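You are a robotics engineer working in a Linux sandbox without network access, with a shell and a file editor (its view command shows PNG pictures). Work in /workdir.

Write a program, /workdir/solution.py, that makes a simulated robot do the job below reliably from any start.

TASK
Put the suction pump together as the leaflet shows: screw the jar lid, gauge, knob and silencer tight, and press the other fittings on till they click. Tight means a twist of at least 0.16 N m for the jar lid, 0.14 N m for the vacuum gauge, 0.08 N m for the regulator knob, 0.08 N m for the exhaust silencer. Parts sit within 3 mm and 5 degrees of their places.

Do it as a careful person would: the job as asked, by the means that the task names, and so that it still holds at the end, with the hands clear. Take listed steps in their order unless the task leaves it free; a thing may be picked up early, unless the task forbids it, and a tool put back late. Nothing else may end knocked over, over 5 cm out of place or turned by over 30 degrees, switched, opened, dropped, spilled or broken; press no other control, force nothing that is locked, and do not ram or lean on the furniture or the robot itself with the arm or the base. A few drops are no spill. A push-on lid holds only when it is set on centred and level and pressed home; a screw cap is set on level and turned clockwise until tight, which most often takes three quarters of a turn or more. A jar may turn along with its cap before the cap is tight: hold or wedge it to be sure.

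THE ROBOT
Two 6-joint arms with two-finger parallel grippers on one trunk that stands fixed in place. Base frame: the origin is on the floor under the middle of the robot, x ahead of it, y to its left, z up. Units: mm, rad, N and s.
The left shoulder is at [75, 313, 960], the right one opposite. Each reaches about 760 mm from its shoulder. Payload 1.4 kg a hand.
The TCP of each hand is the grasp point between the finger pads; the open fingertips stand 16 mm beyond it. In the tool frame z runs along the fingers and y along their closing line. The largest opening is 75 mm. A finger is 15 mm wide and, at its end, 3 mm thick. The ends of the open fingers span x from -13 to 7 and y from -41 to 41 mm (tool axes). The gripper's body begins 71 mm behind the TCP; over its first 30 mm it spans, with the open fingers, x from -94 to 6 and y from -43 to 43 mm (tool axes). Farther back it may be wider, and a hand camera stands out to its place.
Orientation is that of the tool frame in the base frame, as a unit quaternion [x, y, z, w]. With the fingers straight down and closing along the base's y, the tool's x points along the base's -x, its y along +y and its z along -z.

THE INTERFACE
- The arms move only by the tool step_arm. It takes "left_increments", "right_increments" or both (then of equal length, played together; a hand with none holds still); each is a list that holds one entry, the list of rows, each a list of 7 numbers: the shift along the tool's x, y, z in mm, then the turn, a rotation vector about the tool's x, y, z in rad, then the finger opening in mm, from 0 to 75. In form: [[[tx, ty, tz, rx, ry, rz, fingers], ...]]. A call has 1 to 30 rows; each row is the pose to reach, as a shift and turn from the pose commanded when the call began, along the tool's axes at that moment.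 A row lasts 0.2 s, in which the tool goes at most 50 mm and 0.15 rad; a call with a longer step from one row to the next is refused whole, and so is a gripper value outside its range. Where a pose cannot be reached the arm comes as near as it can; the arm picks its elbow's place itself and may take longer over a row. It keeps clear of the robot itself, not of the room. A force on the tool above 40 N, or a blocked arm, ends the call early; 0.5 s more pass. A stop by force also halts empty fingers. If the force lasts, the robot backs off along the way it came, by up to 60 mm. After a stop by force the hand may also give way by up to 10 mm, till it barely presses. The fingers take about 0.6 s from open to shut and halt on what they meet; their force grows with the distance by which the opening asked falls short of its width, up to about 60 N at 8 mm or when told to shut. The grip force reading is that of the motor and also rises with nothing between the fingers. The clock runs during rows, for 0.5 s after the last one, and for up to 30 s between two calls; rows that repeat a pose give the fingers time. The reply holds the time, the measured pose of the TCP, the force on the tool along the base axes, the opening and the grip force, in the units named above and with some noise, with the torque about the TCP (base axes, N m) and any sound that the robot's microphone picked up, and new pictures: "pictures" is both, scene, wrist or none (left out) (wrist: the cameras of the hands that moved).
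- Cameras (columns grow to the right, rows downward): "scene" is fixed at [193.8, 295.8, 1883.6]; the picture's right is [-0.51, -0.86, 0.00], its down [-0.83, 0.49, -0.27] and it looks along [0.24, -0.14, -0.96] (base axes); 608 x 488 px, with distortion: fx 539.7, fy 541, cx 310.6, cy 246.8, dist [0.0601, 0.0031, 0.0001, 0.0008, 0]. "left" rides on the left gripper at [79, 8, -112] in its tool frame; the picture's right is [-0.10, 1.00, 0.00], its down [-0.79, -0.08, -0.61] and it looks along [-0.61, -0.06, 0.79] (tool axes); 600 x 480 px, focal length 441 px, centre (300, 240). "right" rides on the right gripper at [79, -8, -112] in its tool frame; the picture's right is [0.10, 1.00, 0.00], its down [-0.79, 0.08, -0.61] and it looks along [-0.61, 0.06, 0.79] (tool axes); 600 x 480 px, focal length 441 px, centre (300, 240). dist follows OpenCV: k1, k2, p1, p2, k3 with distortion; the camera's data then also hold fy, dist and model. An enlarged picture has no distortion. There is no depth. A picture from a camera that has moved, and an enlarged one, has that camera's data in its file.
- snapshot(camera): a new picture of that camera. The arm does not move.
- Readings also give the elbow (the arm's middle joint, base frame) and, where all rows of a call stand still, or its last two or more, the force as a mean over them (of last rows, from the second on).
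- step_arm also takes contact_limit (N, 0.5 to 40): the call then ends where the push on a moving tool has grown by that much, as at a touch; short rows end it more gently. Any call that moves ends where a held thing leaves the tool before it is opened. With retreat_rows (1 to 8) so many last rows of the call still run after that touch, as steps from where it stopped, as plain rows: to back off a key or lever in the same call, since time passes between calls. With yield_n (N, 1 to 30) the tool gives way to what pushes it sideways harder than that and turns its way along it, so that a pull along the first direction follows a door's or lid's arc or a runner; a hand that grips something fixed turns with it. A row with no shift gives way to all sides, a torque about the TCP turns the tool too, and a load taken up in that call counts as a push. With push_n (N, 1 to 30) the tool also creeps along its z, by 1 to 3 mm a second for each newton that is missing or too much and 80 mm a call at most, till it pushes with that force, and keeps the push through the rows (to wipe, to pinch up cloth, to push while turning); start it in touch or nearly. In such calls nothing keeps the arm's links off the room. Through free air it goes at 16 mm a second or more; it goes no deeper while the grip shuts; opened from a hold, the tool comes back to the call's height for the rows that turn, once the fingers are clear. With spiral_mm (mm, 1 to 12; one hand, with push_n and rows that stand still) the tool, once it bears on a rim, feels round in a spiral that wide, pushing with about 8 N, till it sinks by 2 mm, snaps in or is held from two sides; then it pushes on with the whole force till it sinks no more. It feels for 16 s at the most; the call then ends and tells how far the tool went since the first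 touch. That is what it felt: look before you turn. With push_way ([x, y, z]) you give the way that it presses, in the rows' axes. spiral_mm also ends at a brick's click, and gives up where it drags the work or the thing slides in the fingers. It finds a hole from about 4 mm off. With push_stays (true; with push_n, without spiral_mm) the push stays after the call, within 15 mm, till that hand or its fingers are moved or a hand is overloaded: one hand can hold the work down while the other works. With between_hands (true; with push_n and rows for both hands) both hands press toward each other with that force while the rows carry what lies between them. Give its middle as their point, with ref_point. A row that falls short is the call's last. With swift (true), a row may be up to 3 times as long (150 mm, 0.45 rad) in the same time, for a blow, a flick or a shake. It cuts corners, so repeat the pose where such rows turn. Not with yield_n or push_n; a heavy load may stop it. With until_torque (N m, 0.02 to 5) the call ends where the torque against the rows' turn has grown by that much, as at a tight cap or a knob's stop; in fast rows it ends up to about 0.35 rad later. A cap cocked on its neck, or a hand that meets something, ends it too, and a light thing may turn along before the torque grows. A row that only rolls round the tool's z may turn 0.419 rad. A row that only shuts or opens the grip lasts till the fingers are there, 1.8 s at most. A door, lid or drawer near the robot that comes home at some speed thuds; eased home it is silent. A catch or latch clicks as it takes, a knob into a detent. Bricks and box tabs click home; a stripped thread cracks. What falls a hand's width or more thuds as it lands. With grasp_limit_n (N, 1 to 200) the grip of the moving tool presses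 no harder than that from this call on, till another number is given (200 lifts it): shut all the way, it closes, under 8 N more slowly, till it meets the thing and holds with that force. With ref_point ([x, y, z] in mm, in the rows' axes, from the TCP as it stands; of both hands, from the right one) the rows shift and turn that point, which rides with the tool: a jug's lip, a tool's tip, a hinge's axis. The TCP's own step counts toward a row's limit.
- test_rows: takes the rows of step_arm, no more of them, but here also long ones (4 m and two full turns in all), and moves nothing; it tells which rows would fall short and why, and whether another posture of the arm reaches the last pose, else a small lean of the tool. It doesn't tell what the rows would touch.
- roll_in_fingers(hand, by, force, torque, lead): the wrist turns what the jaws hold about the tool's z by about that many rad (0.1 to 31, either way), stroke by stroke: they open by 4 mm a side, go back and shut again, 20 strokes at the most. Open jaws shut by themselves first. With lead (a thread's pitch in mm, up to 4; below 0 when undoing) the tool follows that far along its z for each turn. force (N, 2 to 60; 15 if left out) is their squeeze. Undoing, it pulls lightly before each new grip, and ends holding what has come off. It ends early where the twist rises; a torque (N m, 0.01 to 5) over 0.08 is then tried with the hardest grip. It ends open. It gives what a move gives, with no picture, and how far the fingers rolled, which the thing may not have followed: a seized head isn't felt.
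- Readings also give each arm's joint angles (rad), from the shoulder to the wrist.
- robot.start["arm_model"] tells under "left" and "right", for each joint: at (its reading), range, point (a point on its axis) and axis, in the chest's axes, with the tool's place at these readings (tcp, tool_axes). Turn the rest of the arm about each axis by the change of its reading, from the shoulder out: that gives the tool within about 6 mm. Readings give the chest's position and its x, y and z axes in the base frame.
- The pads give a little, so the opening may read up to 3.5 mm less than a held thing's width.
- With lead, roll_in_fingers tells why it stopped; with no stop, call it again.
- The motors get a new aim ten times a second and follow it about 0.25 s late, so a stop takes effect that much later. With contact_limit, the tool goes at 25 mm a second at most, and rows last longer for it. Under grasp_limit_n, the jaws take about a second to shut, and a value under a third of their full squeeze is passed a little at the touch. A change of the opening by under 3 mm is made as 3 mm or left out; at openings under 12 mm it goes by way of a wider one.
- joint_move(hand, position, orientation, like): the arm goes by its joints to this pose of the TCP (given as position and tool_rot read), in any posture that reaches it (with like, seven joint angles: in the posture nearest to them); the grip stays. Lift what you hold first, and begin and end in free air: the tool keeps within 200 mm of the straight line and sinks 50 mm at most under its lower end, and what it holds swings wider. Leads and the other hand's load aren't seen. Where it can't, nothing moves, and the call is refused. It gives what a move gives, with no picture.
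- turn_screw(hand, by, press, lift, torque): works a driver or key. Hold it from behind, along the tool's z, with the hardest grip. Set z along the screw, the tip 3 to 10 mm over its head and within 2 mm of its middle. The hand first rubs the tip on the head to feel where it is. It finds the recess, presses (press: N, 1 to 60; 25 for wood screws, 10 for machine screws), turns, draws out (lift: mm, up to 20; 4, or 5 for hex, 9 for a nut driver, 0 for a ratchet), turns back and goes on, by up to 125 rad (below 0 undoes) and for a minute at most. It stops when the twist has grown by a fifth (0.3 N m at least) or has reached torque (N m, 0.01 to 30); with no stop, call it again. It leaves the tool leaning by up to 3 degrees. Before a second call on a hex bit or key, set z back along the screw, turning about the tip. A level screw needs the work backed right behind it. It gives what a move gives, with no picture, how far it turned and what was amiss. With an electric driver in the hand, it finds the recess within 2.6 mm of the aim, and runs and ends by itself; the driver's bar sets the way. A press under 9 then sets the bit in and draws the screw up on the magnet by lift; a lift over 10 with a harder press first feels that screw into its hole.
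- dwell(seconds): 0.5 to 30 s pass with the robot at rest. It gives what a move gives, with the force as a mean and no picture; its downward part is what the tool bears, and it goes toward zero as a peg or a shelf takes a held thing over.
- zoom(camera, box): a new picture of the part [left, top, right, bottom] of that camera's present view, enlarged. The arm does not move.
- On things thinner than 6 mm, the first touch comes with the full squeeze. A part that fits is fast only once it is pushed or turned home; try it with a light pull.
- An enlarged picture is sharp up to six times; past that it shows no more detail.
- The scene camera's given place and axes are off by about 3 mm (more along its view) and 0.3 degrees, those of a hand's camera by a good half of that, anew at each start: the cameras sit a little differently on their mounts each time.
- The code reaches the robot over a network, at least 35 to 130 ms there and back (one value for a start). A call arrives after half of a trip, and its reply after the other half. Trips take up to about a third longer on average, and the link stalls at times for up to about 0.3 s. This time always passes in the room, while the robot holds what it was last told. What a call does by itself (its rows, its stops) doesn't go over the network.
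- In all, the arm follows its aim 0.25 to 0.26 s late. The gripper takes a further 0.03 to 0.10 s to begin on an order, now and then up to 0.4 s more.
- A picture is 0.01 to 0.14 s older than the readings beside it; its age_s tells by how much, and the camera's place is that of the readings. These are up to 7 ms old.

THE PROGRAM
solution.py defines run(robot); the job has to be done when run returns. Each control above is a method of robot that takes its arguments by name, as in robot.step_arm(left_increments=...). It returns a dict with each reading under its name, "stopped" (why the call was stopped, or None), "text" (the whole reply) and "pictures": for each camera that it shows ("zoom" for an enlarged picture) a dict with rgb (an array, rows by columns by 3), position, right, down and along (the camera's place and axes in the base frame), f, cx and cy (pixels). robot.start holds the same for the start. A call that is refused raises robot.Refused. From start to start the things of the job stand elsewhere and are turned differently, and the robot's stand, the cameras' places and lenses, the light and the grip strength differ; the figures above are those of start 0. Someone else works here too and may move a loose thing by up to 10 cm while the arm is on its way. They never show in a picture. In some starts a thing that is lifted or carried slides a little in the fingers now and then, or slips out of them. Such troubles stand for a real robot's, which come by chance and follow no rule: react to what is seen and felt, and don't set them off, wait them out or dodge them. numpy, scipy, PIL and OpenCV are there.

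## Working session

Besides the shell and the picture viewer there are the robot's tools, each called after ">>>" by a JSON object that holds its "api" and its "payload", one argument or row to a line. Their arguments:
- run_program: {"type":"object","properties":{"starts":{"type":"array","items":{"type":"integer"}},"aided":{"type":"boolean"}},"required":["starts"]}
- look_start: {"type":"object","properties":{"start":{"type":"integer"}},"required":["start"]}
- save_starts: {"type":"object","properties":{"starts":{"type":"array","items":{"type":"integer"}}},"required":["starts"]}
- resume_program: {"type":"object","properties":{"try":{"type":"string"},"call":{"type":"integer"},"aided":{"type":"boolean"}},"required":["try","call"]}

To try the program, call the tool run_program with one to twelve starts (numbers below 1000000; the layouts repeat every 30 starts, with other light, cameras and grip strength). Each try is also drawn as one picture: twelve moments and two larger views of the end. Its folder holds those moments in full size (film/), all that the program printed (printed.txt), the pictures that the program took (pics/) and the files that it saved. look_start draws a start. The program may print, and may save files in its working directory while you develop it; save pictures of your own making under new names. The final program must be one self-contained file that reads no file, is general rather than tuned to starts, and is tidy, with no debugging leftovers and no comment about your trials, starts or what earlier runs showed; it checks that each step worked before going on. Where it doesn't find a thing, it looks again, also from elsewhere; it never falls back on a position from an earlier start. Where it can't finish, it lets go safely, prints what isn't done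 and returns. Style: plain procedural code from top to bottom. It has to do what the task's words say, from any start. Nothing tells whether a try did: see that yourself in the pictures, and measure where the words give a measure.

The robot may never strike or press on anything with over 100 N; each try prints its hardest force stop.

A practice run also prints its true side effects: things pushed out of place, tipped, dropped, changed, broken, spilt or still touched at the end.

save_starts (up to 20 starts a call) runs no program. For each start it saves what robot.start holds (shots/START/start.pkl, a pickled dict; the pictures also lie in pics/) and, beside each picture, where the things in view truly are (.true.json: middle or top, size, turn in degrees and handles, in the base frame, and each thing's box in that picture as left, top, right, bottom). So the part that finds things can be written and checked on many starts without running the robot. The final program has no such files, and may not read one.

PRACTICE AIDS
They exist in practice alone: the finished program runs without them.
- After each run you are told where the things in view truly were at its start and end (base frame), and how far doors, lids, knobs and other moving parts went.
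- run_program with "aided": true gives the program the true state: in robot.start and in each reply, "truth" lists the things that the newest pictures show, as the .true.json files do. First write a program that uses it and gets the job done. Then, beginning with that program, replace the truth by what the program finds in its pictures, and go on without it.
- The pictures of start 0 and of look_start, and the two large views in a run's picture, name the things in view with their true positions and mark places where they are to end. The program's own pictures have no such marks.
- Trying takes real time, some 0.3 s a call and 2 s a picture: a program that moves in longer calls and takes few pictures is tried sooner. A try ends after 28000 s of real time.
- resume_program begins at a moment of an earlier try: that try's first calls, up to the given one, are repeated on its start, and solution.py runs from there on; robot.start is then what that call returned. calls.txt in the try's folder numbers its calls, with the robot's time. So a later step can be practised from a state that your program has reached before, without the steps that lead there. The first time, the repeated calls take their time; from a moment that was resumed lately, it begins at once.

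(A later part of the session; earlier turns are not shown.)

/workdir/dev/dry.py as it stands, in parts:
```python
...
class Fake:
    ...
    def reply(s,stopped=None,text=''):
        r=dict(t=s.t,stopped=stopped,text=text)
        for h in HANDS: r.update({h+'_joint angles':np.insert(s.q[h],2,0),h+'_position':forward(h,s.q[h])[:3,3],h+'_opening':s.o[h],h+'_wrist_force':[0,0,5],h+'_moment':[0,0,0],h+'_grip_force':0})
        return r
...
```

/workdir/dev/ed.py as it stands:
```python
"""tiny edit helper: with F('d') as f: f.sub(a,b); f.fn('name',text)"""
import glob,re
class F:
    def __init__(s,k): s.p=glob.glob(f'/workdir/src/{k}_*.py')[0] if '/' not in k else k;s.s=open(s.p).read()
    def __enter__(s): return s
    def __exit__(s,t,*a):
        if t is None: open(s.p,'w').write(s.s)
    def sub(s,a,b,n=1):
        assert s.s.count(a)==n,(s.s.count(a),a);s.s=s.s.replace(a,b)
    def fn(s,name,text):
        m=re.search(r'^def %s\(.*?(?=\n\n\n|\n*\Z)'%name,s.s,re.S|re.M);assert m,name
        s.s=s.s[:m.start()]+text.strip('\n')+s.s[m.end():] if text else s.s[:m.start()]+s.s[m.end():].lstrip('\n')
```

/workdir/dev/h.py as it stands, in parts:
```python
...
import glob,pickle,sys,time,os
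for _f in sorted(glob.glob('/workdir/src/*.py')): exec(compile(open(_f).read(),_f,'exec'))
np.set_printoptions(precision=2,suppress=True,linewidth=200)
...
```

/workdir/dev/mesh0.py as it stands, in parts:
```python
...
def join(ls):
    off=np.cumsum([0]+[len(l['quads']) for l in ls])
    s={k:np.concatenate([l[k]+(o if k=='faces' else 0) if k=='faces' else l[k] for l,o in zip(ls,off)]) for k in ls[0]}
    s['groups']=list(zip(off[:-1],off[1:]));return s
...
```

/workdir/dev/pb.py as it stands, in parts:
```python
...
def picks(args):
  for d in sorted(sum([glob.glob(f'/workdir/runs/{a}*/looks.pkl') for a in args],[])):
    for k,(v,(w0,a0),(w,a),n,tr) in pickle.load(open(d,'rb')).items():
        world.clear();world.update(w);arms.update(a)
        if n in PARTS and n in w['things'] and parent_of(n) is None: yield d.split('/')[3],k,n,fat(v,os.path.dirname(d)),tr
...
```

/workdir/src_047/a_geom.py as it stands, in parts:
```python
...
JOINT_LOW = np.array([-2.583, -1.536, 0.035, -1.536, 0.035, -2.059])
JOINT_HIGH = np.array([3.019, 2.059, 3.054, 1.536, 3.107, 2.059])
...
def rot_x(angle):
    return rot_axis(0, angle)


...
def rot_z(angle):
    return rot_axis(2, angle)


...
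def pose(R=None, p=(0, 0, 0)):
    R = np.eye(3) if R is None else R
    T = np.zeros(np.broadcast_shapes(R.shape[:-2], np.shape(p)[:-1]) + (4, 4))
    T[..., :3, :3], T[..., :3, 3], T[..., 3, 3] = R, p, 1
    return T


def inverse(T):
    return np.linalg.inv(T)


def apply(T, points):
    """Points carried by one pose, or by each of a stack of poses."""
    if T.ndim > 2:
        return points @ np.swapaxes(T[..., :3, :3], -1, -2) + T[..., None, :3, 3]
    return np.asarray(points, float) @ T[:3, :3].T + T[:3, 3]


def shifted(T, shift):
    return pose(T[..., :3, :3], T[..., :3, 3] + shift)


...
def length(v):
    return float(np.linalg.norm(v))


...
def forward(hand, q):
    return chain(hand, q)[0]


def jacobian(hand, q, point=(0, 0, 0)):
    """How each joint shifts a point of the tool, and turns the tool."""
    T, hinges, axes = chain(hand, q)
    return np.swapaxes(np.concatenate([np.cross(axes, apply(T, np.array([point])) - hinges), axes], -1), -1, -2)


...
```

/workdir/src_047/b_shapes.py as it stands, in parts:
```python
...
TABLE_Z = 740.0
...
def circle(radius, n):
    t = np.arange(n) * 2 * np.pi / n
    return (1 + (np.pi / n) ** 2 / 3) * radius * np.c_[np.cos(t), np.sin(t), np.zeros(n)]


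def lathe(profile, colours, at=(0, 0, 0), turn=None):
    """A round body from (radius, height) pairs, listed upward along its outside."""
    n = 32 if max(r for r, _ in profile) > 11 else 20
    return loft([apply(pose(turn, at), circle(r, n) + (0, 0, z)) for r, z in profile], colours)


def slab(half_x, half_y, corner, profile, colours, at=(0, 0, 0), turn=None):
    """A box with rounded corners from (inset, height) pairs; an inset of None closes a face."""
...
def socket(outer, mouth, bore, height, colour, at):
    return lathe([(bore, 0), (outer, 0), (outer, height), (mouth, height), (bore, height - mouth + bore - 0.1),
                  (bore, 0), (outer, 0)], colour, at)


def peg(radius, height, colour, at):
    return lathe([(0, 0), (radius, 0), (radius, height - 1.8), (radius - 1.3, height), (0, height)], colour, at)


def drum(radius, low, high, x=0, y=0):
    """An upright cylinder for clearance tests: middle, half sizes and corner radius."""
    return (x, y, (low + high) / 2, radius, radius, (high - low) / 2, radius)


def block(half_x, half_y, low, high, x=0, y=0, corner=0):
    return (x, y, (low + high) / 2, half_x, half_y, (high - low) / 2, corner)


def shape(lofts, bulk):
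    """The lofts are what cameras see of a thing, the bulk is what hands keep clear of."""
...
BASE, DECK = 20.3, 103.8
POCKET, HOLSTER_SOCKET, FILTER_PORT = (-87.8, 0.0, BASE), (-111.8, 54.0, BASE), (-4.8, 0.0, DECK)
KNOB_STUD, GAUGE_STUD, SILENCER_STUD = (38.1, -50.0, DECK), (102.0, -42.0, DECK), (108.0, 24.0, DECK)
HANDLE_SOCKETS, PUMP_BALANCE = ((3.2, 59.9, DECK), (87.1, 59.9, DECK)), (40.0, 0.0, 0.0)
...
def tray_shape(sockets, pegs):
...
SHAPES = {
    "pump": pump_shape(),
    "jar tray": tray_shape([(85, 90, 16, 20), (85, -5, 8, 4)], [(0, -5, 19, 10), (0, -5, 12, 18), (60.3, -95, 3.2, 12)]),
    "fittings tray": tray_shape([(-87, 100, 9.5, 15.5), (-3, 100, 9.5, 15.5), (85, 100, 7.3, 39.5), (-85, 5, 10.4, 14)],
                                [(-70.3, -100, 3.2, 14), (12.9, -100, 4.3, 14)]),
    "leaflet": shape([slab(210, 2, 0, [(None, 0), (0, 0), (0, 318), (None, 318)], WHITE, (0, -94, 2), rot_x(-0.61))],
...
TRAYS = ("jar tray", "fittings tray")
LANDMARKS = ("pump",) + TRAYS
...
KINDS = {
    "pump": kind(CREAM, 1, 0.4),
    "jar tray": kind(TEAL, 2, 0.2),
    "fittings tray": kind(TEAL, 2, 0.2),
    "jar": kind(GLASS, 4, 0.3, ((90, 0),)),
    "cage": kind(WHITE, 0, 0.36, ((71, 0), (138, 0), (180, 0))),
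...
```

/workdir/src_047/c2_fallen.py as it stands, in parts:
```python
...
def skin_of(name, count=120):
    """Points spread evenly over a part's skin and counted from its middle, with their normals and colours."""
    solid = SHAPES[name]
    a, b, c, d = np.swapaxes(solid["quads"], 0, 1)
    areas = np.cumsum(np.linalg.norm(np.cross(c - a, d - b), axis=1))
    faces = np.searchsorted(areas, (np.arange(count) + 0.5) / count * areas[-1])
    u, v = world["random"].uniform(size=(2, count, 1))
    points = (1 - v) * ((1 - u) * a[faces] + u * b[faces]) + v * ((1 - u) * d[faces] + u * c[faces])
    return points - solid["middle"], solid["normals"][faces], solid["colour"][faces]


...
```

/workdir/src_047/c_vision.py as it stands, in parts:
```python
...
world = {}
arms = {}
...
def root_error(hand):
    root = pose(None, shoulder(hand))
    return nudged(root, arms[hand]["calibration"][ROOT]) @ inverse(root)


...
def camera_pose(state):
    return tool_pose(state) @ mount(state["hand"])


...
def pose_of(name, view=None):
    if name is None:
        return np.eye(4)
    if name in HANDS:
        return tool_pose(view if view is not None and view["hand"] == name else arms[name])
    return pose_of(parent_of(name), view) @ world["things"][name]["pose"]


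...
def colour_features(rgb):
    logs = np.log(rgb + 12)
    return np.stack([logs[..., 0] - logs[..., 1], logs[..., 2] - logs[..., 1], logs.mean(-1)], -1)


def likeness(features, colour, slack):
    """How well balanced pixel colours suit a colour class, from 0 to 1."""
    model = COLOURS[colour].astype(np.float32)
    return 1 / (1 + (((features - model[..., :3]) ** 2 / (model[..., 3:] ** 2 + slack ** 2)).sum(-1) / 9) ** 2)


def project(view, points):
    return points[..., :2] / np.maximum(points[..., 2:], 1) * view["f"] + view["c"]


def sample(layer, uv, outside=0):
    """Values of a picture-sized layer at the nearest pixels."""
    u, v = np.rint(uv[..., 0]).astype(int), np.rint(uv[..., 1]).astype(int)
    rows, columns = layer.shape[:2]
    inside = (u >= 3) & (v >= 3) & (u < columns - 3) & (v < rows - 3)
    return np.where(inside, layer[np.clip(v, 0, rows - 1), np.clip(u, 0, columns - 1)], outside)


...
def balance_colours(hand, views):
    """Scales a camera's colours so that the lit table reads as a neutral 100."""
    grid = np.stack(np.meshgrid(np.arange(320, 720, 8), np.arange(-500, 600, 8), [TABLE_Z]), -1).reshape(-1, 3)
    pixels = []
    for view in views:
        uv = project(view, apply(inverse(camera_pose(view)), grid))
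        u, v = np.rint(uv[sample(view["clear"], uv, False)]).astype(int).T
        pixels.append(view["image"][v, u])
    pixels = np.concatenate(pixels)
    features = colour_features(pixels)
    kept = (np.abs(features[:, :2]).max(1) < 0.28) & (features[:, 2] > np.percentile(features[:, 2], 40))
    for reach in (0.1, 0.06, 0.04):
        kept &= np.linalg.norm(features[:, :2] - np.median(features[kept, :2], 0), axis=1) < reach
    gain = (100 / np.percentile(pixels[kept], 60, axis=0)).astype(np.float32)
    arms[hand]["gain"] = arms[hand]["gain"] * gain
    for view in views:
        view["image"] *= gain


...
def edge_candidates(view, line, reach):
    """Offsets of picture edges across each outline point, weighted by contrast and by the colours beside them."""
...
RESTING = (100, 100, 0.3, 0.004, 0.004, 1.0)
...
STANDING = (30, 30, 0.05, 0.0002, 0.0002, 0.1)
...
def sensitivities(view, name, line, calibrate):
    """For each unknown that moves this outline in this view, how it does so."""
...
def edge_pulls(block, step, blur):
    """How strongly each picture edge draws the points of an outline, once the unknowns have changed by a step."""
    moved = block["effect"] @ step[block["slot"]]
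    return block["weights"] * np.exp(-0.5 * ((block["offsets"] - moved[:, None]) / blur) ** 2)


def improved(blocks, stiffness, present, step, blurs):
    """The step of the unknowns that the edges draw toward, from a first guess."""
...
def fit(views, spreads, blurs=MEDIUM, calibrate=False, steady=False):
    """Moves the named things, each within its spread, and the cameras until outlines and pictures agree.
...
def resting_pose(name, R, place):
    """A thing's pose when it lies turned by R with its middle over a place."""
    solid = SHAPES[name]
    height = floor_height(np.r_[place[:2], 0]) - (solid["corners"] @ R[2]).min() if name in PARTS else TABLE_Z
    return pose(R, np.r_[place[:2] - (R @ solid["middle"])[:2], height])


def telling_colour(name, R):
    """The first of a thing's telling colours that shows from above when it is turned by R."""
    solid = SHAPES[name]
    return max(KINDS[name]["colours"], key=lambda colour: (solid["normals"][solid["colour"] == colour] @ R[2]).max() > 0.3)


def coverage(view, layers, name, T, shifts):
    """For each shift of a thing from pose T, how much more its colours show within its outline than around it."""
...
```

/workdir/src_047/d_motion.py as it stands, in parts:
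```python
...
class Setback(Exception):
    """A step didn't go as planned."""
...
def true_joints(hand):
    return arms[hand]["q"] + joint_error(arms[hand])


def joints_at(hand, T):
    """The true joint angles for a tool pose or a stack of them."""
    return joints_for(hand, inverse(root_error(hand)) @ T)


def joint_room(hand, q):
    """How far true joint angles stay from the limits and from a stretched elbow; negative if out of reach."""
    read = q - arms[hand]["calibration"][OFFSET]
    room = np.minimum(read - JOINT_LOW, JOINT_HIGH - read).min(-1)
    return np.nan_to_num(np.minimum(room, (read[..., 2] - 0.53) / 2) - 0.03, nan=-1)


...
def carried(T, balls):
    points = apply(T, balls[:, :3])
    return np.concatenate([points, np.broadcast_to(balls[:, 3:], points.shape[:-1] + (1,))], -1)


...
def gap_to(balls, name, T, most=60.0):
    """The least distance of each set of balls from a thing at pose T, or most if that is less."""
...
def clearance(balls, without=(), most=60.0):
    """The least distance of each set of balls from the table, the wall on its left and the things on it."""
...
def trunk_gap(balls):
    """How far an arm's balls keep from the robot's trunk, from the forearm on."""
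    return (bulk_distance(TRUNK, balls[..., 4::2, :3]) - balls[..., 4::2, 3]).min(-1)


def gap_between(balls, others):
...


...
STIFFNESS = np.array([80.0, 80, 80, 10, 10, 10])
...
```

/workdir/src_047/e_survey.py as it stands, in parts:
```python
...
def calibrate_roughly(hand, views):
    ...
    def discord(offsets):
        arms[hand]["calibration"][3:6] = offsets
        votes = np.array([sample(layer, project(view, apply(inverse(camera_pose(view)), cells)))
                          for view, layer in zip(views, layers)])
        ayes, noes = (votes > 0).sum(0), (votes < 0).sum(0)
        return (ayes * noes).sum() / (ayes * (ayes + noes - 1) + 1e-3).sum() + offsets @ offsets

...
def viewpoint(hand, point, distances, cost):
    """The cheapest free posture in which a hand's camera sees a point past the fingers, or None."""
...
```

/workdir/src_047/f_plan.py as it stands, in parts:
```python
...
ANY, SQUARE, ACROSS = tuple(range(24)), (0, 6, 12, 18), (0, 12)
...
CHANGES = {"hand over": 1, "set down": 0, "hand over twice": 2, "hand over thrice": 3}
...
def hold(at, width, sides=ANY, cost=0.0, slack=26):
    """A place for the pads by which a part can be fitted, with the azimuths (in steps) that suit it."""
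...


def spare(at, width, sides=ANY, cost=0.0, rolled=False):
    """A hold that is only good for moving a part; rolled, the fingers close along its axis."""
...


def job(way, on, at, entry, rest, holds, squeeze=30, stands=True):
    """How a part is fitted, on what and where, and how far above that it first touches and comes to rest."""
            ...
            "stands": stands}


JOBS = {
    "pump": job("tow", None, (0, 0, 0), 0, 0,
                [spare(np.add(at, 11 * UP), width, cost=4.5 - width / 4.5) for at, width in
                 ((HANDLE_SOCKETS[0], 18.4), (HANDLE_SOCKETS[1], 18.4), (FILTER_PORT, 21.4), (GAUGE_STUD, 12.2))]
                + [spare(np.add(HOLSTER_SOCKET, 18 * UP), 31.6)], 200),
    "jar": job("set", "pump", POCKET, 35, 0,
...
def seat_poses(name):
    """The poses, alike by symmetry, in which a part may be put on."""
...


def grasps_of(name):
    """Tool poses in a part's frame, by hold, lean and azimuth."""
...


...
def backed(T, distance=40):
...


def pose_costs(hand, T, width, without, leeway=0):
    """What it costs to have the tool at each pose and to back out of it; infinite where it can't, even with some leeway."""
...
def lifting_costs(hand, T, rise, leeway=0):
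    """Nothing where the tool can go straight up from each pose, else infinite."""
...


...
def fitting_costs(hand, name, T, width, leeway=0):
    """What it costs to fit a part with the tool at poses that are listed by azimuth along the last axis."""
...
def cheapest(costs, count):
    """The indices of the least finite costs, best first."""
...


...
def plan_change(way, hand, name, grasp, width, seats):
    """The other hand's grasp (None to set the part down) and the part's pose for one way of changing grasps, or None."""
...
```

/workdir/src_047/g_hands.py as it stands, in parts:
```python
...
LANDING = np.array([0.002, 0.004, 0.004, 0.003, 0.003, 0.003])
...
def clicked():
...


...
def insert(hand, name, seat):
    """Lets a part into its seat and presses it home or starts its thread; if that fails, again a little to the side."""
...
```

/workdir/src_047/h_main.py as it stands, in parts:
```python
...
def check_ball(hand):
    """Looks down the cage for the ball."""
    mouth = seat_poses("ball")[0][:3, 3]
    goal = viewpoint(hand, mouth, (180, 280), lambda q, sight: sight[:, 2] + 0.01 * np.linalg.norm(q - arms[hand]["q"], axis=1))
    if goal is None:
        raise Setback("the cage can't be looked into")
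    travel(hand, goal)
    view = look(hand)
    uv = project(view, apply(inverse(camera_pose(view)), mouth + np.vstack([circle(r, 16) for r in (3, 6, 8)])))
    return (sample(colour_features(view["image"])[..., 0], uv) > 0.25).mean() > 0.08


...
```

```bash
cd /workdir && cat > /tmp/e1.py <<'EOF'
import sys; sys.path.insert(0,'/workdir/dev')
from ed import F
with F('e') as f:
    f.sub('''world["wall"] = pose_of("jar tray")[1, 3] + 290''','''world["wall"] = max(pose_of(name)[1, 3] for name in TRAYS) + 290''')
with F('d') as f:
    f.sub('''    arm = arms[hand]
    arm["opening"] = max(arm["opening"], opening or 0)
''','''    arm = arms[hand]
    if np.isnan(goal).any():
        raise Setback(f"the place is out of the {hand} arm's reach")
    arm["opening"] = max(arm["opening"], opening or 0)
''')
    f.sub('except (Setback, world["robot"].Refused) as setback:','except (Setback, ValueError, world["robot"].Refused) as setback:')
EOF
python /tmp/e1.py; awk 'length>120 {print FILENAME":"FNR": "length": "$0}' src/*.py | cut -c1-220
```

```text
src/b_shapes.py:18: 121:     faces = np.vstack([np.c_[index[1:].ravel(), index[:-1].ravel()], np.c_[np.roll(index, 1, 1).ravel(), index.ravel()]])
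src/b_shapes.py:89: 122:              slab(86.4, 74, 13, [(None, BASE), (0, BASE), (0, DECK - 4), (3.3, DECK), (None, DECK)], CREAM, (47.5, 0, 0)),
src/b_shapes.py:94: 123:     bulk = [block(135, 75, 0, 21, corner=13), block(86.5, 74, 0, DECK, 47.6, 0, 13), block(32.3, 32.3, 0, 55, *POCKET[:2]),
src/b_shapes.py:95: 124:             drum(16, 0, 45, *HOLSTER_SOCKET[:2]), drum(10.7, 90, 116, *FILTER_PORT[:2]), drum(4, 90, 114.5, *KNOB_STUD[:2]),
src/b_shapes.py:101: 129:     lofts = [slab(130, 150, 12.8, [(None, 0), (0.2, 0), (0, 11.7), (3.7, 11.7), (4, 6), (4.5, 5), (5.5, 4.3), (7, 4), (None, 4)],
src/b_shapes.py:113: 121:         stations += [(a, side * (41.5 - bend) - bend * np.cos(a), 47.2 - tube - bend + bend * np.sin(a)) for a in angles]
src/b_shapes.py:124: 127:     lofts = [slab(50.9, 8.8, 3, [(None, 51), (3, 51), (0.9, 51.9), (0, 54), (0, 62), (0.9, 64.1), (3, 65), (None, 65)], SLATE)]
src/b_shapes.py:125: 126:     lofts += [lathe([(0, 0), (4.3, 0), (5.4, 1.8), (5.4, 15.7), (7.9, 15.7), (7.9, 51)], SLATE, (x, 0, 0)) for x in (-42, 42)]
src/b_shapes.py:132: 121:     "jar tray": tray_shape([(85, 90, 16, 20), (85, -5, 8, 4)], [(0, -5, 19, 10), (0, -5, 12, 18), (60.3, -95, 3.2, 12)]),
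src/b_shapes.py:140: 127:     "cage": shape([lathe([(0, 0), (11, 0), (12, 1.5), (12, 30), (17, 30), (19.5, 33), (19.5, 36), (24, 36), (24, 38), (12, 38),
src/b_shapes.py:143: 127:     "ball": shape([lathe([(7.9 * np.sin(a), 8 - 7.9 * np.cos(a)) for a in np.linspace(0, np.pi, 13)], RED)], [drum(8, 1, 15)]),
src/b_shapes.py:148: 132:     "silencer": shape([lathe([(0, 11), (5.2, 11), (5.2, 2.5), (8, 0), (10.5, 0), (10.5, 11.7), (11, 11.7), (12.5, 13.5), (12.5, 36),
src/b_shapes.py:149: 122:                               (9.6, 40), (0, 40)], [STEEL] * 5 + [BRONZE] * 5)], [drum(10.5, 0, 20), drum(12.5, 13, 40)]),
src/b_shapes.py:150: 128:     "knob": shape([lathe([(0, 11), (4.2, 11), (4.2, 2.5), (7, 0), (9.7, 0), (9.7, 12), (12, 12), (14, 14), (14, 25.2), (12, 28),
src/b_shapes.py:152: 127:     "gauge": shape([lathe([(0, 11), (6.3, 11), (6.3, 2.5), (9, 0), (11.4, 0), (11.4, 12), (19, 12), (21.8, 14.5), (21.8, 28.6),
src/b_shapes.py:158: 125:     "filter": shape([lathe([(0, 0), (4.7, 0), (5.9, 1.8), (5.9, 12), (22, 16.5), (22, 19.5), (22, 23.7), (22, 26.5), (7, 32),
src/b_shapes.py:164: 132:     "wand": shape([lathe([(0, 0), (2.5, 0), (3.3, 2), (3.3, 62), (7.4, 72), (7.4, 120), (3.9, 124), (2.8, 138), (0, 138)], PURPLE)],
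src/b_shapes.py:170: 123: PARTS = ("jar", "cage", "ball", "gasket", "lid", "silencer", "knob", "gauge", "elbow", "filter", "holster", "pipe", "wand",
src/b_shapes.py:175: 126:     """A thing's telling colours, its symmetry about its axis (0 if round), how much outline proves it, and how it may lie."""
src/b_shapes.py:177: 121:     return {"colours": np.atleast_1d(colours), "period": 2 * np.pi / fold if fold else 0, "rests": rests, "proof": proof}
src/b_shapes.py:215: 134:         lofts.append(slab(26, 32, 0, [(None, -72), (0, -72), (0, -62), (None, -62)], BLACK, (-44 + s * 25, s * (opening / 2 - 6), 0)))
src/c2_fallen.py:86: 124:     """A few unlike poses in which a part may lie at a spot: the best of many random ones, bred on by ever smaller steps."""
src/c2_fallen.py:106: 124:     """Fits a part that may lie anyhow from pose T. Returns its merit, how well it fits, in how many views, and its pose."""
src/c2_fallen.py:125: 126:     turns = [rot_z(spin) @ rot_x(flip) for spin in np.arange(0, KINDS[name]["period"] or 1, np.pi / 2) for flip in (0, np.pi)]
src/c_vision.py:9: 126: CALIBRATION_SPREAD = np.array([0.006, 0.015, 0.02, 0.06, 0.04, 0.06] + [0.002] * 6 + [1e-6, 0.003, 0.004, 0.012, 0.012, 0.003]
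src/c_vision.py:258: 122:     joints = -(np.cross(points[:, None] - apply(root_error(hand), hinges), pulls[:, None]) * axes).sum(2) * (name != hand)
src/c_vision.py:296: 132:     steps = [improved(blocks, stiffness, present, step, (3, 3, 2, 2, 1.6, 1.6, 1, 1)) for step in steps[np.argsort(-promise)[:120]]]
src/c_vision.py:331: 129:                     effects = {key: effect for key, effect in sensitivities(view, name, line, calibrate).items() if key in slots}
src/c_vision.py:332: 124:                     offsets, weights = edge_candidates(view, line, int(2.2 * (min(blur, 4) if name in HANDS else blur) + 2))
src/c_vision.py:347: 127:     support = {name: np.concatenate([[]] + [edge_pulls(block, step, blur).max(1) for block in blocks if block["name"] == name])
src/c_vision.py:401: 123:     return max(KINDS[name]["colours"], key=lambda colour: (solid["normals"][solid["colour"] == colour] @ R[2]).max() > 0.3)
src/c_vision.py:414: 122:     return within - 0.5 * (~around).sum() * sample(layers[telling_colour(name, T[:3, :3])], uv[:, around][:, ::3]).mean(1)
src/c_vision.py:420: 126:     seen = [(view, inside) for view, inside in seen if inside[2] > 50 and sample(view["clear"], project(view, inside), False)]
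src/c_vision.py:437: 125:         votes = [sample(layers[id(view)][colour], project(view, apply(inverse(camera_pose(view)), cells))) for view in views]
src/c_vision.py:439: 121:         spot, around = (cv2.GaussianBlur(np.maximum(votes + 0.25, 0) ** 2, (0, 0), solid["radius"] / k) for k in (14, 5))
src/c_vision.py:447: 123:             votes[(np.linalg.norm((cells - peak)[..., :2], axis=2) < solid["radius"] + 10) | (votes < votes.max() / 8)] = 0
src/c_vision.py:449: 123:             trials = [resting_pose(name, rot_z(yaw) @ R, peak - rot_z(yaw) @ (core - R @ solid["middle"])) for yaw in yaws]
src/c_vision.py:450: 127:             scores = np.array([sum((coverage(view, layers[id(view)], name, T, shifts) for view in near), np.zeros(len(shifts)))
src/c_vision.py:454: 123:             found += [(best[k], shifted(trials[k], shifts[scores[k].argmax()])) for k in tops[np.argsort(-best[tops])[:2]]]
src/c_vision.py:455: 122:     return [T for score, T in sorted(found, key=lambda item: -item[0]) if score > 0.25 * max(score for score, _ in found)]
src/c_vision.py:482: 124:     """Searches the views for a loose part that stands or lies flat, and notes where it is. Returns whether it was found."""
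src/d_motion.py:103: 121:     gaps = np.minimum((np.minimum(balls[..., 2] - TABLE_Z, world["wall"] - balls[..., 1]) - balls[..., 3]).min(-1), most)
src/d_motion.py:116: 124:     squares = (balls[..., :3] ** 2).sum(-1)[..., None] + (others[:, :3] ** 2).sum(-1) - 2 * balls[..., :3] @ others[:, :3].T
src/d_motion.py:161: 129:         q += levers.T @ np.linalg.solve(levers @ levers.T + 4e4 * np.eye(3), reply[hand + "_position"] - forward(hand, q)[:3, 3])
src/d_motion.py:274: 129:         needed = [np.minimum(margin, gap - 2 + margin / 140 * np.linalg.norm(places - end, axis=1)) for end, gap, margin in ends]
src/d_motion.py:289: 131:         aim = np.clip(start + (goal - start) * random.uniform() + (0.1 + count / 700) * aside, JOINT_LOW + 0.12, JOINT_HIGH - 0.12)
src/d_motion.py:335: 138:     world.update(robot=robot, things={}, fitted=[], lost={}, doubted={}, change=None, heard="", wall=630, random=np.random.default_rng(0))
src/e_survey.py:7: 125:         (260, 120, 1000, -30, 0, 0), (330, 200, 1060, -15, 20, 0), (240, 150, 1000, -10, 0, 0), (370, 120, 1010, 30, 0, -10),
src/e_survey.py:8: 129:         (470, 130, 980, 20, 10, -10), (500, 430, 1010, 70, 10, -10), (340, 370, 1040, 110, -10, -10), (450, 450, 1010, 0, 15, 0))
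src/e_survey.py:9: 130: SEARCH_ORDER = ("ball", "gasket", "lid", "knob", "wand", "silencer", "elbow", "pipe", "jar", "holster", "cage", "gauge", "filter",
src/e_survey.py:28: 124:     layers = [np.where(likeness(colour_features(view["image"]), TEAL, 0.02) > 0.5, 1, -1) * view["clear"] for view in views]
src/e_survey.py:112: 129:     yaw, lean, side, distance = world["random"].uniform((-2, -0.5, -0.6, distances[0]), (2, 0.9, 0.6, distances[1]), (1500, 4)).T
src/e_survey.py:130: 145:         return 0.3 * np.linalg.norm(q - arms[hand]["q"], axis=1) - np.linalg.norm((q[:, None] - earlier) * (1, 1, 1, 2, 1.5, 0.5), axis=2).min(1)
src/e_survey.py:157: 122:     fit(views, {**dict.fromkeys(LANDMARKS, STANDING), **dict.fromkeys(found, RESTING)}, (6, 3, 1.6, 1, 1), calibrate=True)
src/f_plan.py:9: 127: LEANS = np.radians((-150, -130, -110, -90, -70, -50, -33, -22, -11, 0, 10, 20, 30, 40, 48, 55, 63, 75, 90, 110, 130, 150, 180))
src/f_plan.py:24: 126:     return {"way": way, "on": on, "at": np.array(at, float), "entry": entry, "rest": rest, "holds": holds, "squeeze": squeeze,
src/f_plan.py:36: 123:                 [hold((0, 0, 48), 24, slack=12), spare((0, 0, 10), 24), spare((0, 0, 22), 24), spare((0, 0, 36), 48)], 20),
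src/f_plan.py:39: 130:     "lid": job("screw", "jar", (0, 0, 89.6), 17.5, 4, [hold((0, 0, 15), 58), hold((0, 0, 22), 58, cost=1), spare((0, 0, 6), 58)]),
src/f_plan.py:41: 128:                     [hold((0, 0, 30), 25), hold((0, 0, 21), 25, cost=0.5), hold((0, 0, 37), 25, cost=1.5), spare((0, 0, 4), 22),
src/f_plan.py:46: 126:                  [hold((0, 0, 22), 43.6), hold((0, 0, 27), 43.6, cost=1.5), spare((0, 0, 2), 22.8), spare((0, 0, 17), 43.6)]),
src/f_plan.py:49: 122:                   hold((0, -6.5, 19), 27, ACROSS, 1), spare((0, 0, 2), 14), spare((0, 0, 13), 26, ACROSS, 1, rolled=True),
src/f_plan.py:54: 129:                    [hold((0, 0, 72), 23.6), hold((0, 0, 82), 23.6, cost=0.5), spare((0, 0, 14), 23.6), spare((0, 0, 36), 23.6)]),
src/f_plan.py:105: 124:     """What it costs to have the tool at each pose and to back out of it; infinite where it can't, even with some leeway."""
src/f_plan.py:120: 135:         costs[usable] = np.where((clearance(grown, without, 2) > -1.5 - leeway) & (beside > 2) & (trunk_gap(behind) > 3), cost, np.inf)
src/f_plan.py:138: 123:     return 0.67 / (np.linalg.norm((effects[..., 3:, :] * effects[..., 2:3, :] / 1000 / STIFFNESS).sum(-1), axis=-1) + 1e-9)
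src/f_plan.py:142: 129:     """For each tool pose at a part's seat, what it costs if the camera is below the seat, straight over it or behind a thing."""
src/f_plan.py:181: 123:         costs[k][suits] += pose_costs(hand, tools, place["width"], [name], leeway) + lifting_costs(hand, tools, 50, leeway)
src/f_plan.py:186: 126:     """Whether every part can be fitted in its turn, even with the pump a little farther off and the elbow on the far side."""
src/f_plan.py:207: 132:             gaps = np.min([gap_to(carried(np.array([shifted(T, way), swung]), skin), tray, pose_of(tray), 35) for tray in TRAYS], 0)
src/f_plan.py:236: 130:     costs = [fitting_costs(hand, name, tools, opening) + np.nan_to_num(np.abs(joints_at(hand, tools) - true_joints(hand))).max(-1)
src/f_plan.py:275: 121:     T = np.array([resting_pose(name, rot_z(world["random"].uniform(0, 2 * np.pi)) @ R, place) for place in places[free]])
src/f_plan.py:306: 138:     T = pose(Rotation.from_quat(random.normal(size=(6000, 4))).as_matrix(), random.uniform((300, -120, 880), (520, 120, 1150), (6000, 3)))
src/f_plan.py:309: 130:     room = np.min([joint_room(each, joints_at(each, backed(tools[each], distance))) for each in HANDS for distance in (0, 45)], 0)
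src/f_plan.py:312: 121:         gaps = [min(clearance(own), trunk_gap(own), gap_between(own[:10], other)) for own, other in (balls, balls[::-1])]
src/f_plan.py:333: 121:     """The other hand's grasp (None to set the part down) and the part's pose for one way of changing grasps, or None."""
src/f_plan.py:352: 129:             for k, *index in cheapest(np.where(picks == picks.min(-1, keepdims=True), picks, np.inf), 40 if CHANGES[way] else 6):
src/f_plan.py:354: 123:                 if plan_change(way, HANDS[k], name, grasps_of(name)[index], JOBS[name]["holds"][index[0]]["width"], seats):
src/g_hands.py:64: 126:     """Fits views to the pump and the trays, finding anew any that isn't where it was. Returns whether the pump shows well."""
src/g_hands.py:96: 126:     """Looks for a thing round the place where it was last and then all over the table, each time also round a likely spot."""
src/g_hands.py:134: 126:                 options.append((((effects @ step - miss) ** 2).sum() + ((effects * LANDING)[:, joints] ** 2).sum() / 2, step))
src/g_hands.py:354: 127: # The growth of torque (N m) that means tight, and the squeeze times width (N mm) that makes the pads slip at about twice that.
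src/g_hands.py:425: 126:     """Takes the tool round a part's seat, through angles counted clockwise from pose T. Returns whether torque stopped it."""
src/g_hands.py:475: 121:     """Brings a held part to its seat, puts it in and lets it go. One that has clicked or dropped in counts as put on."""
src/h_main.py:11: 128:     goal = viewpoint(hand, mouth, (180, 280), lambda q, sight: sight[:, 2] + 0.01 * np.linalg.norm(q - arms[hand]["q"], axis=1))
src/h_main.py:26: 125:     return share > 0.25 and (JOBS[name]["way"] == "screw" or clicked() or (length(miss[:3]) < 3 and length(miss[3:]) < 0.06))
src/h_main.py:43: 121:     """Looks at a part that has been put on, from several sides if one won't do. Returns whether it sits as it should."""
```

```bash
cd /workdir && rm -rf src_pre_tidy && cp -r src src_pre_tidy && cat > /tmp/e2.py <<'EOF'
import sys,re; sys.path.insert(0,'/workdir/dev')
from ed import F
def lines(path,edits):
    L=open(path).read().split('\n')
    for (a,b),t in sorted(((k if isinstance(k,tuple) else (k,k)),v) for k,v in edits.items())[::-1]:
        L[a-1:b]=t.strip('\n').split('\n')
    open(path,'w').write('\n'.join(L))
S='/workdir/src/'
lines(S+'b_shapes.py',{
18:'''
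    faces = np.vstack([np.c_[index[1:].ravel(), index[:-1].ravel()],
                       np.c_[np.roll(index, 1, 1).ravel(), index.ravel()]])''',
(88,97):'''
    housing = [(None, BASE), (0, BASE), (0, DECK - 4), (3.3, DECK), (None, DECK)]
    lofts = [slab(134.8, 74.8, 13, [(None, 4.5), (0, 4.5), (0, 18), (2, BASE), (None, BASE)], DARK),
             slab(86.4, 74, 13, housing, CREAM, (47.5, 0, 0)),
             slab(32.3, 32.3, 0, [(3.9, 0), (0, 0), (0, 34.7), (1, 34.7), (3.9, 31.7), (3.9, 0), (0, 0)], DARK, POCKET),
             socket(15.8, 14.8, 12.2, 24.7, DARK, HOLSTER_SOCKET), socket(10.7, 8.6, 6.2, 12.2, BLUE, FILTER_PORT),
             peg(3.9, 11.4, BRASS, KNOB_STUD), peg(6.1, 11.4, BRASS, GAUGE_STUD), peg(5, 11.4, BRASS, SILENCER_STUD)]
    lofts += [socket(9.2, 8.4, 5.8, 15.1, DARK, at) for at in HANDLE_SOCKETS]
    bulk = [block(135, 75, 0, 21, corner=13), block(86.5, 74, 0, DECK, 47.6, 0, 13),
            block(32.3, 32.3, 0, 55, *POCKET[:2]), drum(16, 0, 45, *HOLSTER_SOCKET[:2]),
            drum(10.7, 90, 116, *FILTER_PORT[:2]), drum(4, 90, 114.5, *KNOB_STUD[:2]),
            drum(6, 90, 114.5, *GAUGE_STUD[:2]), drum(5, 90, 114.5, *SILENCER_STUD[:2])]
    return shape(lofts, bulk + [drum(9.2, 90, 119, *at[:2]) for at in HANDLE_SOCKETS])''',
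(101,102):'''
    rim = [(None, 0), (0.2, 0), (0, 11.7), (3.7, 11.7), (4, 6), (4.5, 5), (5.5, 4.3), (7, 4), (None, 4)]
    lofts = [slab(130, 150, 12.8, rim, TEAL)]''',
113:'''
        stations += [(a, side * (41.5 - bend) - bend * np.cos(a), 47.2 - tube - bend + bend * np.sin(a))
                     for a in angles]''',
(124,125):'''
    bar = [(None, 51), (3, 51), (0.9, 51.9), (0, 54), (0, 62), (0.9, 64.1), (3, 65), (None, 65)]
    leg = [(0, 0), (4.3, 0), (5.4, 1.8), (5.4, 15.7), (7.9, 15.7), (7.9, 51)]
    lofts = [slab(50.9, 8.8, 3, bar, SLATE)] + [lathe(leg, SLATE, (x, 0, 0)) for x in (-42, 42)]''',
132:'''
    "jar tray": tray_shape([(85, 90, 16, 20), (85, -5, 8, 4)],
                           [(0, -5, 19, 10), (0, -5, 12, 18), (60.3, -95, 3.2, 12)]),''',
(140,143):'''
    "cage": shape([lathe([(0, 0), (11, 0), (12, 1.5), (12, 30), (17, 30), (19.5, 33), (19.5, 36), (24, 36), (24, 38),
                          (12, 38), (11.9, 48), (10.5, 48), (9, 45), (9, 3), (0, 3)], WHITE)],
                  [drum(12, 0, 48), drum(19.5, 30, 38), drum(24, 36, 38)]),
    "ball": shape([lathe([(7.9 * np.sin(a), 8 - 7.9 * np.cos(a)) for a in np.linspace(0, np.pi, 13)], RED)],
                  [drum(8, 1, 15)]),''',
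(148,153):'''
    "silencer": shape([lathe([(0, 11), (5.2, 11), (5.2, 2.5), (8, 0), (10.5, 0), (10.5, 11.7), (11, 11.7), (12.5, 13.5),
                              (12.5, 36), (9.6, 40), (0, 40)], [STEEL] * 5 + [BRONZE] * 5)],
                      [drum(10.5, 0, 20), drum(12.5, 13, 40)]),
    "knob": shape([lathe([(0, 11), (4.2, 11), (4.2, 2.5), (7, 0), (9.7, 0), (9.7, 12), (12, 12), (14, 14), (14, 25.2),
                          (12, 28), (0, 28)], GREEN)],
                  [drum(10, 0, 20), drum(14, 12, 28)]),
    "gauge": shape([lathe([(0, 11), (6.3, 11), (6.3, 2.5), (9, 0), (11.4, 0), (11.4, 12), (19, 12), (21.8, 14.5),
                           (21.8, 28.6), (20.7, 30), (19.6, 30), (0, 30)], [BRASS] * 5 + [CASE] * 5 + [WHITE])],''',
(158,159):'''
    "filter": shape([lathe([(0, 0), (4.7, 0), (5.9, 1.8), (5.9, 12), (22, 16.5), (22, 19.5), (22, 23.7), (22, 26.5),
                            (7, 32), (5.4, 32), (5.4, 44), (4.2, 46), (0, 46)], [WHITE] * 5 + [GREEN] + [WHITE] * 6)],''',
164:'''
    "wand": shape([lathe([(0, 0), (2.5, 0), (3.3, 2), (3.3, 62), (7.4, 72), (7.4, 120), (3.9, 124), (2.8, 138),
                          (0, 138)], PURPLE)],''',
(170,171):'''
PARTS = ("jar", "cage", "ball", "gasket", "lid", "silencer", "knob", "gauge", "elbow", "filter", "holster", "pipe",
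         "wand", "handle")''',
175:'''
    """A thing's telling colours, its symmetry (0 if round), how much outline proves it, and how it may lie."""''',
177:'''
    period = 2 * np.pi / fold if fold else 0
    return {"colours": np.atleast_1d(colours), "period": period, "rests": rests, "proof": proof}''',
215:'''
        slide_at = (-44 + s * 25, s * (opening / 2 - 6), 0)
        lofts.append(slab(26, 32, 0, [(None, -72), (0, -72), (0, -62), (None, -62)], BLACK, slide_at))''',
})
lines(S+'c2_fallen.py',{
86:'''    """A few unlike poses in which a part may lie at a spot: the best of many random ones, bred on step by step."""''',
106:'''    """Fits a part that may lie anyhow from pose T. Returns its merit, how well and in how many views, and its pose."""''',
125:'''
    spins = np.arange(0, KINDS[name]["period"] or 1, np.pi / 2)
    turns = [rot_z(spin) @ rot_x(flip) for spin in spins for flip in (0, np.pi)]''',
})
lines(S+'c_vision.py',{
(9,10):'''
CALIBRATION_SPREAD = np.array([0.006, 0.015, 0.02, 0.06, 0.04, 0.06,
                               0.002, 0.002, 0.002, 0.002, 0.002, 0.002,
                               1e-6, 0.003, 0.004, 0.012, 0.012, 0.003,
                               2.5, 2.5, 2.5, 0.003, 0.003, 0.003,
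                               12, 6, 4, 0.005, 0.012, 1e-6])''',
258:'''
    levers = points[:, None] - apply(root_error(hand), hinges)
    joints = -(np.cross(levers, pulls[:, None]) * axes).sum(2) * (name != hand)''',
296:'''
    promising = steps[np.argsort(-promise)[:120]]
    steps = [improved(blocks, stiffness, present, step, (3, 3, 2, 2, 1.6, 1.6, 1, 1)) for step in promising]''',
(331,332):'''
                    effects = sensitivities(view, name, line, calibrate)
                    effects = {key: effect for key, effect in effects.items() if key in slots}
                    reach = int(2.2 * (min(blur, 4) if name in HANDS else blur) + 2)
                    offsets, weights = edge_candidates(view, line, reach)''',
(347,348):'''
    pulls = [(block["name"], edge_pulls(block, step, blur).max(1)) for block in blocks]
    support = {name: np.concatenate([[]] + [borne for each, borne in pulls if each == name]) for name in spreads}''',
(400,401):'''
    solid = SHAPES[name]
    upward = solid["normals"] @ R[2]
    return max(KINDS[name]["colours"], key=lambda colour: upward[solid["colour"] == colour].max() > 0.3)''',
414:'''
    beside = sample(layers[telling_colour(name, T[:3, :3])], uv[:, around][:, ::3]).mean(1)
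    return within - 0.5 * (~around).sum() * beside''',
420:'''
    seen = [(view, inside) for view, inside in seen
            if inside[2] > 50 and sample(view["clear"], project(view, inside), False)]''',
437:'''
        votes = [sample(layers[id(view)][colour], pixels_of(view, cells)) for view in views]''',
439:'''
        votes = np.maximum(votes + 0.25, 0) ** 2
        spot, around = (cv2.GaussianBlur(votes, (0, 0), solid["radius"] / k) for k in (14, 5))''',
447:'''
            taken = np.linalg.norm((cells - peak)[..., :2], axis=2) < solid["radius"] + 10
            votes[taken | (votes < votes.max() / 8)] = 0''',
(449,451):'''
            trials = [resting_pose(name, spin @ R, peak - spin @ (core - R @ solid["middle"])) for spin in rot_z(yaws)]
            scores = np.array([sum((coverage(view, layers[id(view)], name, T, shifts) for view in near),
                                   np.zeros(len(shifts))) for T in trials]) / (len(near) + 1)''',
(454,455):'''
            for k in tops[np.argsort(-best[tops])[:2]]:
                found.append((best[k], shifted(trials[k], shifts[scores[k].argmax()])))
    found.sort(key=lambda item: -item[0])
    return [T for score, T in found if score > 0.25 * found[0][0]]''',
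482:'''    """Searches the views for a loose part that stands or lies flat, and notes it. Returns whether it was found."""''',
})
with F('c') as f:
    f.sub('''def sample(layer''','''def pixels_of(view, points):
    """Where points of the base frame show in a view."""
    return project(view, apply(inverse(camera_pose(view)), points))


def sample(layer''')
    f.sub('project(view, apply(inverse(camera_pose(view)), grid))','pixels_of(view, grid)')
lines(S+'d_motion.py',{
103:'''
    gaps = np.minimum(balls[..., 2] - TABLE_Z, world["wall"] - balls[..., 1]) - balls[..., 3]
    gaps = np.minimum(gaps.min(-1), most)''',
116:'''
    a, b = balls[..., :3], others[:, :3]
    squares = (a ** 2).sum(-1)[..., None] + (b ** 2).sum(-1) - 2 * a @ b.T''',
(160,161):'''
        levers, miss = jacobian(hand, q)[:3], reply[hand + "_position"] - forward(hand, q)[:3, 3]
        q += levers.T @ np.linalg.solve(levers @ levers.T + 4e4 * np.eye(3), miss)''',
274:'''
        needed = [np.minimum(margin, gap - 2 + margin / 140 * np.linalg.norm(places - end, axis=1))
                  for end, gap, margin in ends]''',
289:'''
        aim = start + (goal - start) * random.uniform() + (0.1 + count / 700) * aside
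        aim = np.clip(aim, JOINT_LOW + 0.12, JOINT_HIGH - 0.12)''',
335:'''
    world.update(robot=robot, random=np.random.default_rng(0), things={}, fitted=[], lost={}, doubted={}, change=None,
                 heard="", wall=630)''',
})
lines(S+'e_survey.py',{
(7,10):'''
        (260, 120, 1000, -30, 0, 0), (330, 200, 1060, -15, 20, 0), (240, 150, 1000, -10, 0, 0),
        (370, 120, 1010, 30, 0, -10), (470, 130, 980, 20, 10, -10), (500, 430, 1010, 70, 10, -10),
        (340, 370, 1040, 110, -10, -10), (450, 450, 1010, 0, 15, 0))
SEARCH_ORDER = ("ball", "gasket", "lid", "knob", "wand", "silencer", "elbow", "pipe", "jar", "holster", "cage", "gauge",
                "filter", "handle")''',
28:'''
    layers = [np.where(likeness(colour_features(view["image"]), TEAL, 0.02) > 0.5, 1, -1) * view["clear"]
              for view in views]''',
112:'''
    least, most = (-2, -0.5, -0.6, distances[0]), (2, 0.9, 0.6, distances[1])
    yaw, lean, side, distance = world["random"].uniform(least, most, (1500, 4)).T''',
130:'''
        novelty = np.linalg.norm((q[:, None] - earlier) * (1, 1, 1, 2, 1.5, 0.5), axis=2).min(1)
        return 0.3 * np.linalg.norm(q - arms[hand]["q"], axis=1) - novelty''',
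157:'''
    spreads = {**dict.fromkeys(LANDMARKS, STANDING), **dict.fromkeys(found, RESTING)}
    fit(views, spreads, (6, 3, 1.6, 1, 1), calibrate=True)''',
})
with F('e') as f:
    f.sub('''np.array([sample(layer, project(view, apply(inverse(camera_pose(view)), cells)))
                          for view, layer in zip(views, layers)])''','np.array([sample(layer, pixels_of(view, cells)) for view, layer in zip(views, layers)])')
    f.sub('project(view, apply(inverse(camera_pose(view)), cells))','pixels_of(view, cells)')
lines(S+'f_plan.py',{
9:'''
LEANS = np.radians((-150, -130, -110, -90, -70, -50, -33, -22, -11, 0,
                    10, 20, 30, 40, 48, 55, 63, 75, 90, 110, 130, 150, 180))''',
(24,25):'''
    return {"way": way, "on": on, "at": np.array(at, float), "entry": entry, "rest": rest, "holds": holds,
            "squeeze": squeeze, "stands": stands}''',
36:'''
                [hold((0, 0, 48), 24, slack=12),
                 spare((0, 0, 10), 24), spare((0, 0, 22), 24), spare((0, 0, 36), 48)], 20),''',
39:'''
    "lid": job("screw", "jar", (0, 0, 89.6), 17.5, 4,
               [hold((0, 0, 15), 58), hold((0, 0, 22), 58, cost=1), spare((0, 0, 6), 58)]),''',
(41,42):'''
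                    [hold((0, 0, 30), 25), hold((0, 0, 21), 25, cost=0.5), hold((0, 0, 37), 25, cost=1.5),
                     spare((0, 0, 4), 22), spare((0, 0, 20), 40, ACROSS, 1.5, rolled=True)]),''',
46:'''
                 [hold((0, 0, 22), 43.6), hold((0, 0, 27), 43.6, cost=1.5),
                  spare((0, 0, 2), 22.8), spare((0, 0, 17), 43.6)]),''',
(49,50):'''
                  hold((0, -6.5, 19), 27, ACROSS, 1), spare((0, 0, 2), 14),
                  spare((0, 0, 13), 26, ACROSS, 1, rolled=True), spare((0, -16, 19), 8.5, cost=1, rolled=True)]),''',
54:'''
                   [hold((0, 0, 72), 23.6), hold((0, 0, 82), 23.6, cost=0.5),
                    spare((0, 0, 14), 23.6), spare((0, 0, 36), 23.6)]),''',
105:'''    """What it costs to have the tool at each pose and to back out of it; infinite where it can't, even with leeway."""''',
120:'''
        free = (clearance(grown, without, 2) > -1.5 - leeway) & (beside > 2) & (trunk_gap(behind) > 3)
        costs[usable] = np.where(free, cost, np.inf)''',
138:'''
    give = (effects[..., 3:, :] * effects[..., 2:3, :] / 1000 / STIFFNESS).sum(-1)
    return 0.67 / (np.linalg.norm(give, axis=-1) + 1e-9)''',
142:'''    """What each tool pose at a seat costs if the camera is below the seat, straight over it or behind a thing."""''',
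181:'''
        costs[k][suits] += pose_costs(hand, tools, place["width"], [name], leeway)
        costs[k][suits] += lifting_costs(hand, tools, 50, leeway)''',
186:'''    """Whether each part can be fitted in its turn, even with the pump a little farther and the elbow far off."""''',
207:'''
            ends = carried(np.array([shifted(T, way), swung]), skin)
            gaps = np.min([gap_to(ends, tray, pose_of(tray), 35) for tray in TRAYS], 0)''',
(236,237):'''
    costs = [fitting_costs(hand, name, tools, opening)
             + np.nan_to_num(np.abs(joints_at(hand, tools) - true_joints(hand))).max(-1) for hand in HANDS]''',
275:'''
    spins = rot_z(world["random"].uniform(0, 2 * np.pi, free.sum()))
    T = np.array([resting_pose(name, spin @ R, place) for spin, place in zip(spins, places[free])])''',
306:'''
    R = Rotation.from_quat(random.normal(size=(6000, 4))).as_matrix()
    T = pose(R, random.uniform((300, -120, 880), (520, 120, 1150), (len(R), 3)))''',
309:'''
    room = np.min([joint_room(each, joints_at(each, backed(tools[each], distance)))
                   for each in HANDS for distance in (0, 45)], 0)''',
312:'''
        gaps = [min(clearance(own), trunk_gap(own), gap_between(own[:10], other))
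                for own, other in (balls, balls[::-1])]''',
333:'''    """The other hand's grasp (None to set down) and the part's pose for one way of changing grasps, or None."""''',
(351,354):'''
        choicest = np.where(picks == picks.min(-1, keepdims=True), picks, np.inf)
        for way in CHANGES:
            for k, *index in cheapest(choicest, 40 if CHANGES[way] else 6):
                index, width = tuple(index), JOBS[name]["holds"][index[0]]["width"]
                if plan_change(way, HANDS[k], name, grasps_of(name)[index], width, seats):''',
})
lines(S+'g_hands.py',{
64:'''    """Fits views to the pump and the trays, finding anew any that has moved. Returns whether the pump shows well."""''',
96:'''    """Looks for a thing round its last place and then all over the table, each time also round a likely spot."""''',
134:'''
                scatter = ((effects * LANDING)[:, joints] ** 2).sum() / 2
                options.append((((effects @ step - miss) ** 2).sum() + scatter, step))''',
(354,355):'''
TIGHT = 0.3  # The growth of torque (N m) that means a tight thread.
TWIST = 1250  # The squeeze times width (N mm) under which the pads slip at about twice that torque.''',
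425:'''    """Takes the tool round a seat, by angles counted clockwise from pose T. Returns whether torque stopped it."""''',
475:'''    """Brings a held part to its seat, puts it in and lets go. One that has clicked or dropped in counts as put on."""''',
})
lines(S+'h_main.py',{
(10,11):'''
    mouth, here = seat_poses("ball")[0][:3, 3], arms[hand]["q"]
    goal = viewpoint(hand, mouth, (180, 280), lambda q, sight: sight[:, 2] + 0.01 * np.linalg.norm(q - here, axis=1))''',
26:'''
    down = JOBS[name]["way"] == "screw" or clicked() or (length(miss[:3]) < 3 and length(miss[3:]) < 0.06)
    return share > 0.25 and down''',
43:'''    """Looks at a part that has been put on, from several sides if one won't do. Returns whether it sits well."""''',
})
with F('h') as f:
    f.sub('project(view, apply(inverse(camera_pose(view)), mouth + np.vstack([circle(r, 16) for r in (3, 6, 8)])))','pixels_of(view, mouth + np.vstack([circle(r, 16) for r in (3, 6, 8)]))')
EOF
python /tmp/e2.py; awk 'length>120 {print FILENAME":"FNR": "length": "$0}' src/*.py | cut -c1-220; diff -r src_pre_tidy src | grep -v '^>' | grep -v '^---' | cut -c1-70 | grep '^<' | wc -l; cat dev/dryall.sh; cat dev/h.py | head -20
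```

```text
109
export OMP_NUM_THREADS=1 OPENBLAS_NUM_THREADS=1; cd /workdir; python dev/dry.py 0 1 2 3 4 & python dev/dry.py 7 8 9 11 13; wait; python dev/s.py dry | grep '##\|!\|end\|File\|Error' | cut -c1-200 | sed -z 's/_\n/ /g'
"""dev harness: exec all src files into the caller's namespace"""
import glob,pickle,sys,time,os
for _f in sorted(glob.glob('/workdir/src/*.py')): exec(compile(open(_f).read(),_f,'exec'))
np.set_printoptions(precision=2,suppress=True,linewidth=200)
from PIL import Image
LONG={'pump':'pump unit','jar':'collection jar','cage':'float cage','ball':'float ball','gasket':'jar gasket','holster':'wand holster','wand':'suction wand','lid':'jar lid','elbow':'patient elbow','filter':'bacteria filter','pipe':'link pipe','gauge':'vacuum gauge','knob':'regulator knob','silencer':'exhaust silencer','handle':'carrying handle','jar tray':'jar tray','fittings tray':'fittings tray','leaflet':'suction pump leaflet'}
CN='BARE TEAL CREAM DARK BLUE BRASS WHITE GREY GLASS RED ORANGE YELLOW GREEN PURPLE SKY BRONZE STEEL BLACK CASE SLATE'.split()
def hcat(ims):
    h=max(i.shape[0] for i in ims)
    return np.hstack([np.pad(i,((0,h-i.shape[0]),(0,3),(0,0))) for i in ims])
def vcat(ims):
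    h=max(i.shape[1] for i in ims)
    return np.vstack([np.pad(i,((0,3),(0,h-i.shape[1]),(0,0))) for i in ims])
def grid(ims,cols): return vcat([hcat(ims[i:i+cols]) for i in range(0,len(ims),cols)])
def show(im,name='/workdir/v/a.png'): Image.fromarray(im).save(name)
def drawn(view,names=None,scale=1,box=None,fingers=False,spacing=3):
    im=np.clip(255*(np.maximum(view['image'],0)/170)**0.75,0,255).astype(np.uint8)
    o=np.zeros(2)
    if box is not None:
        cx,cy,r=box;o=np.rint([cx-r,cy-r]);r=int(r)
```

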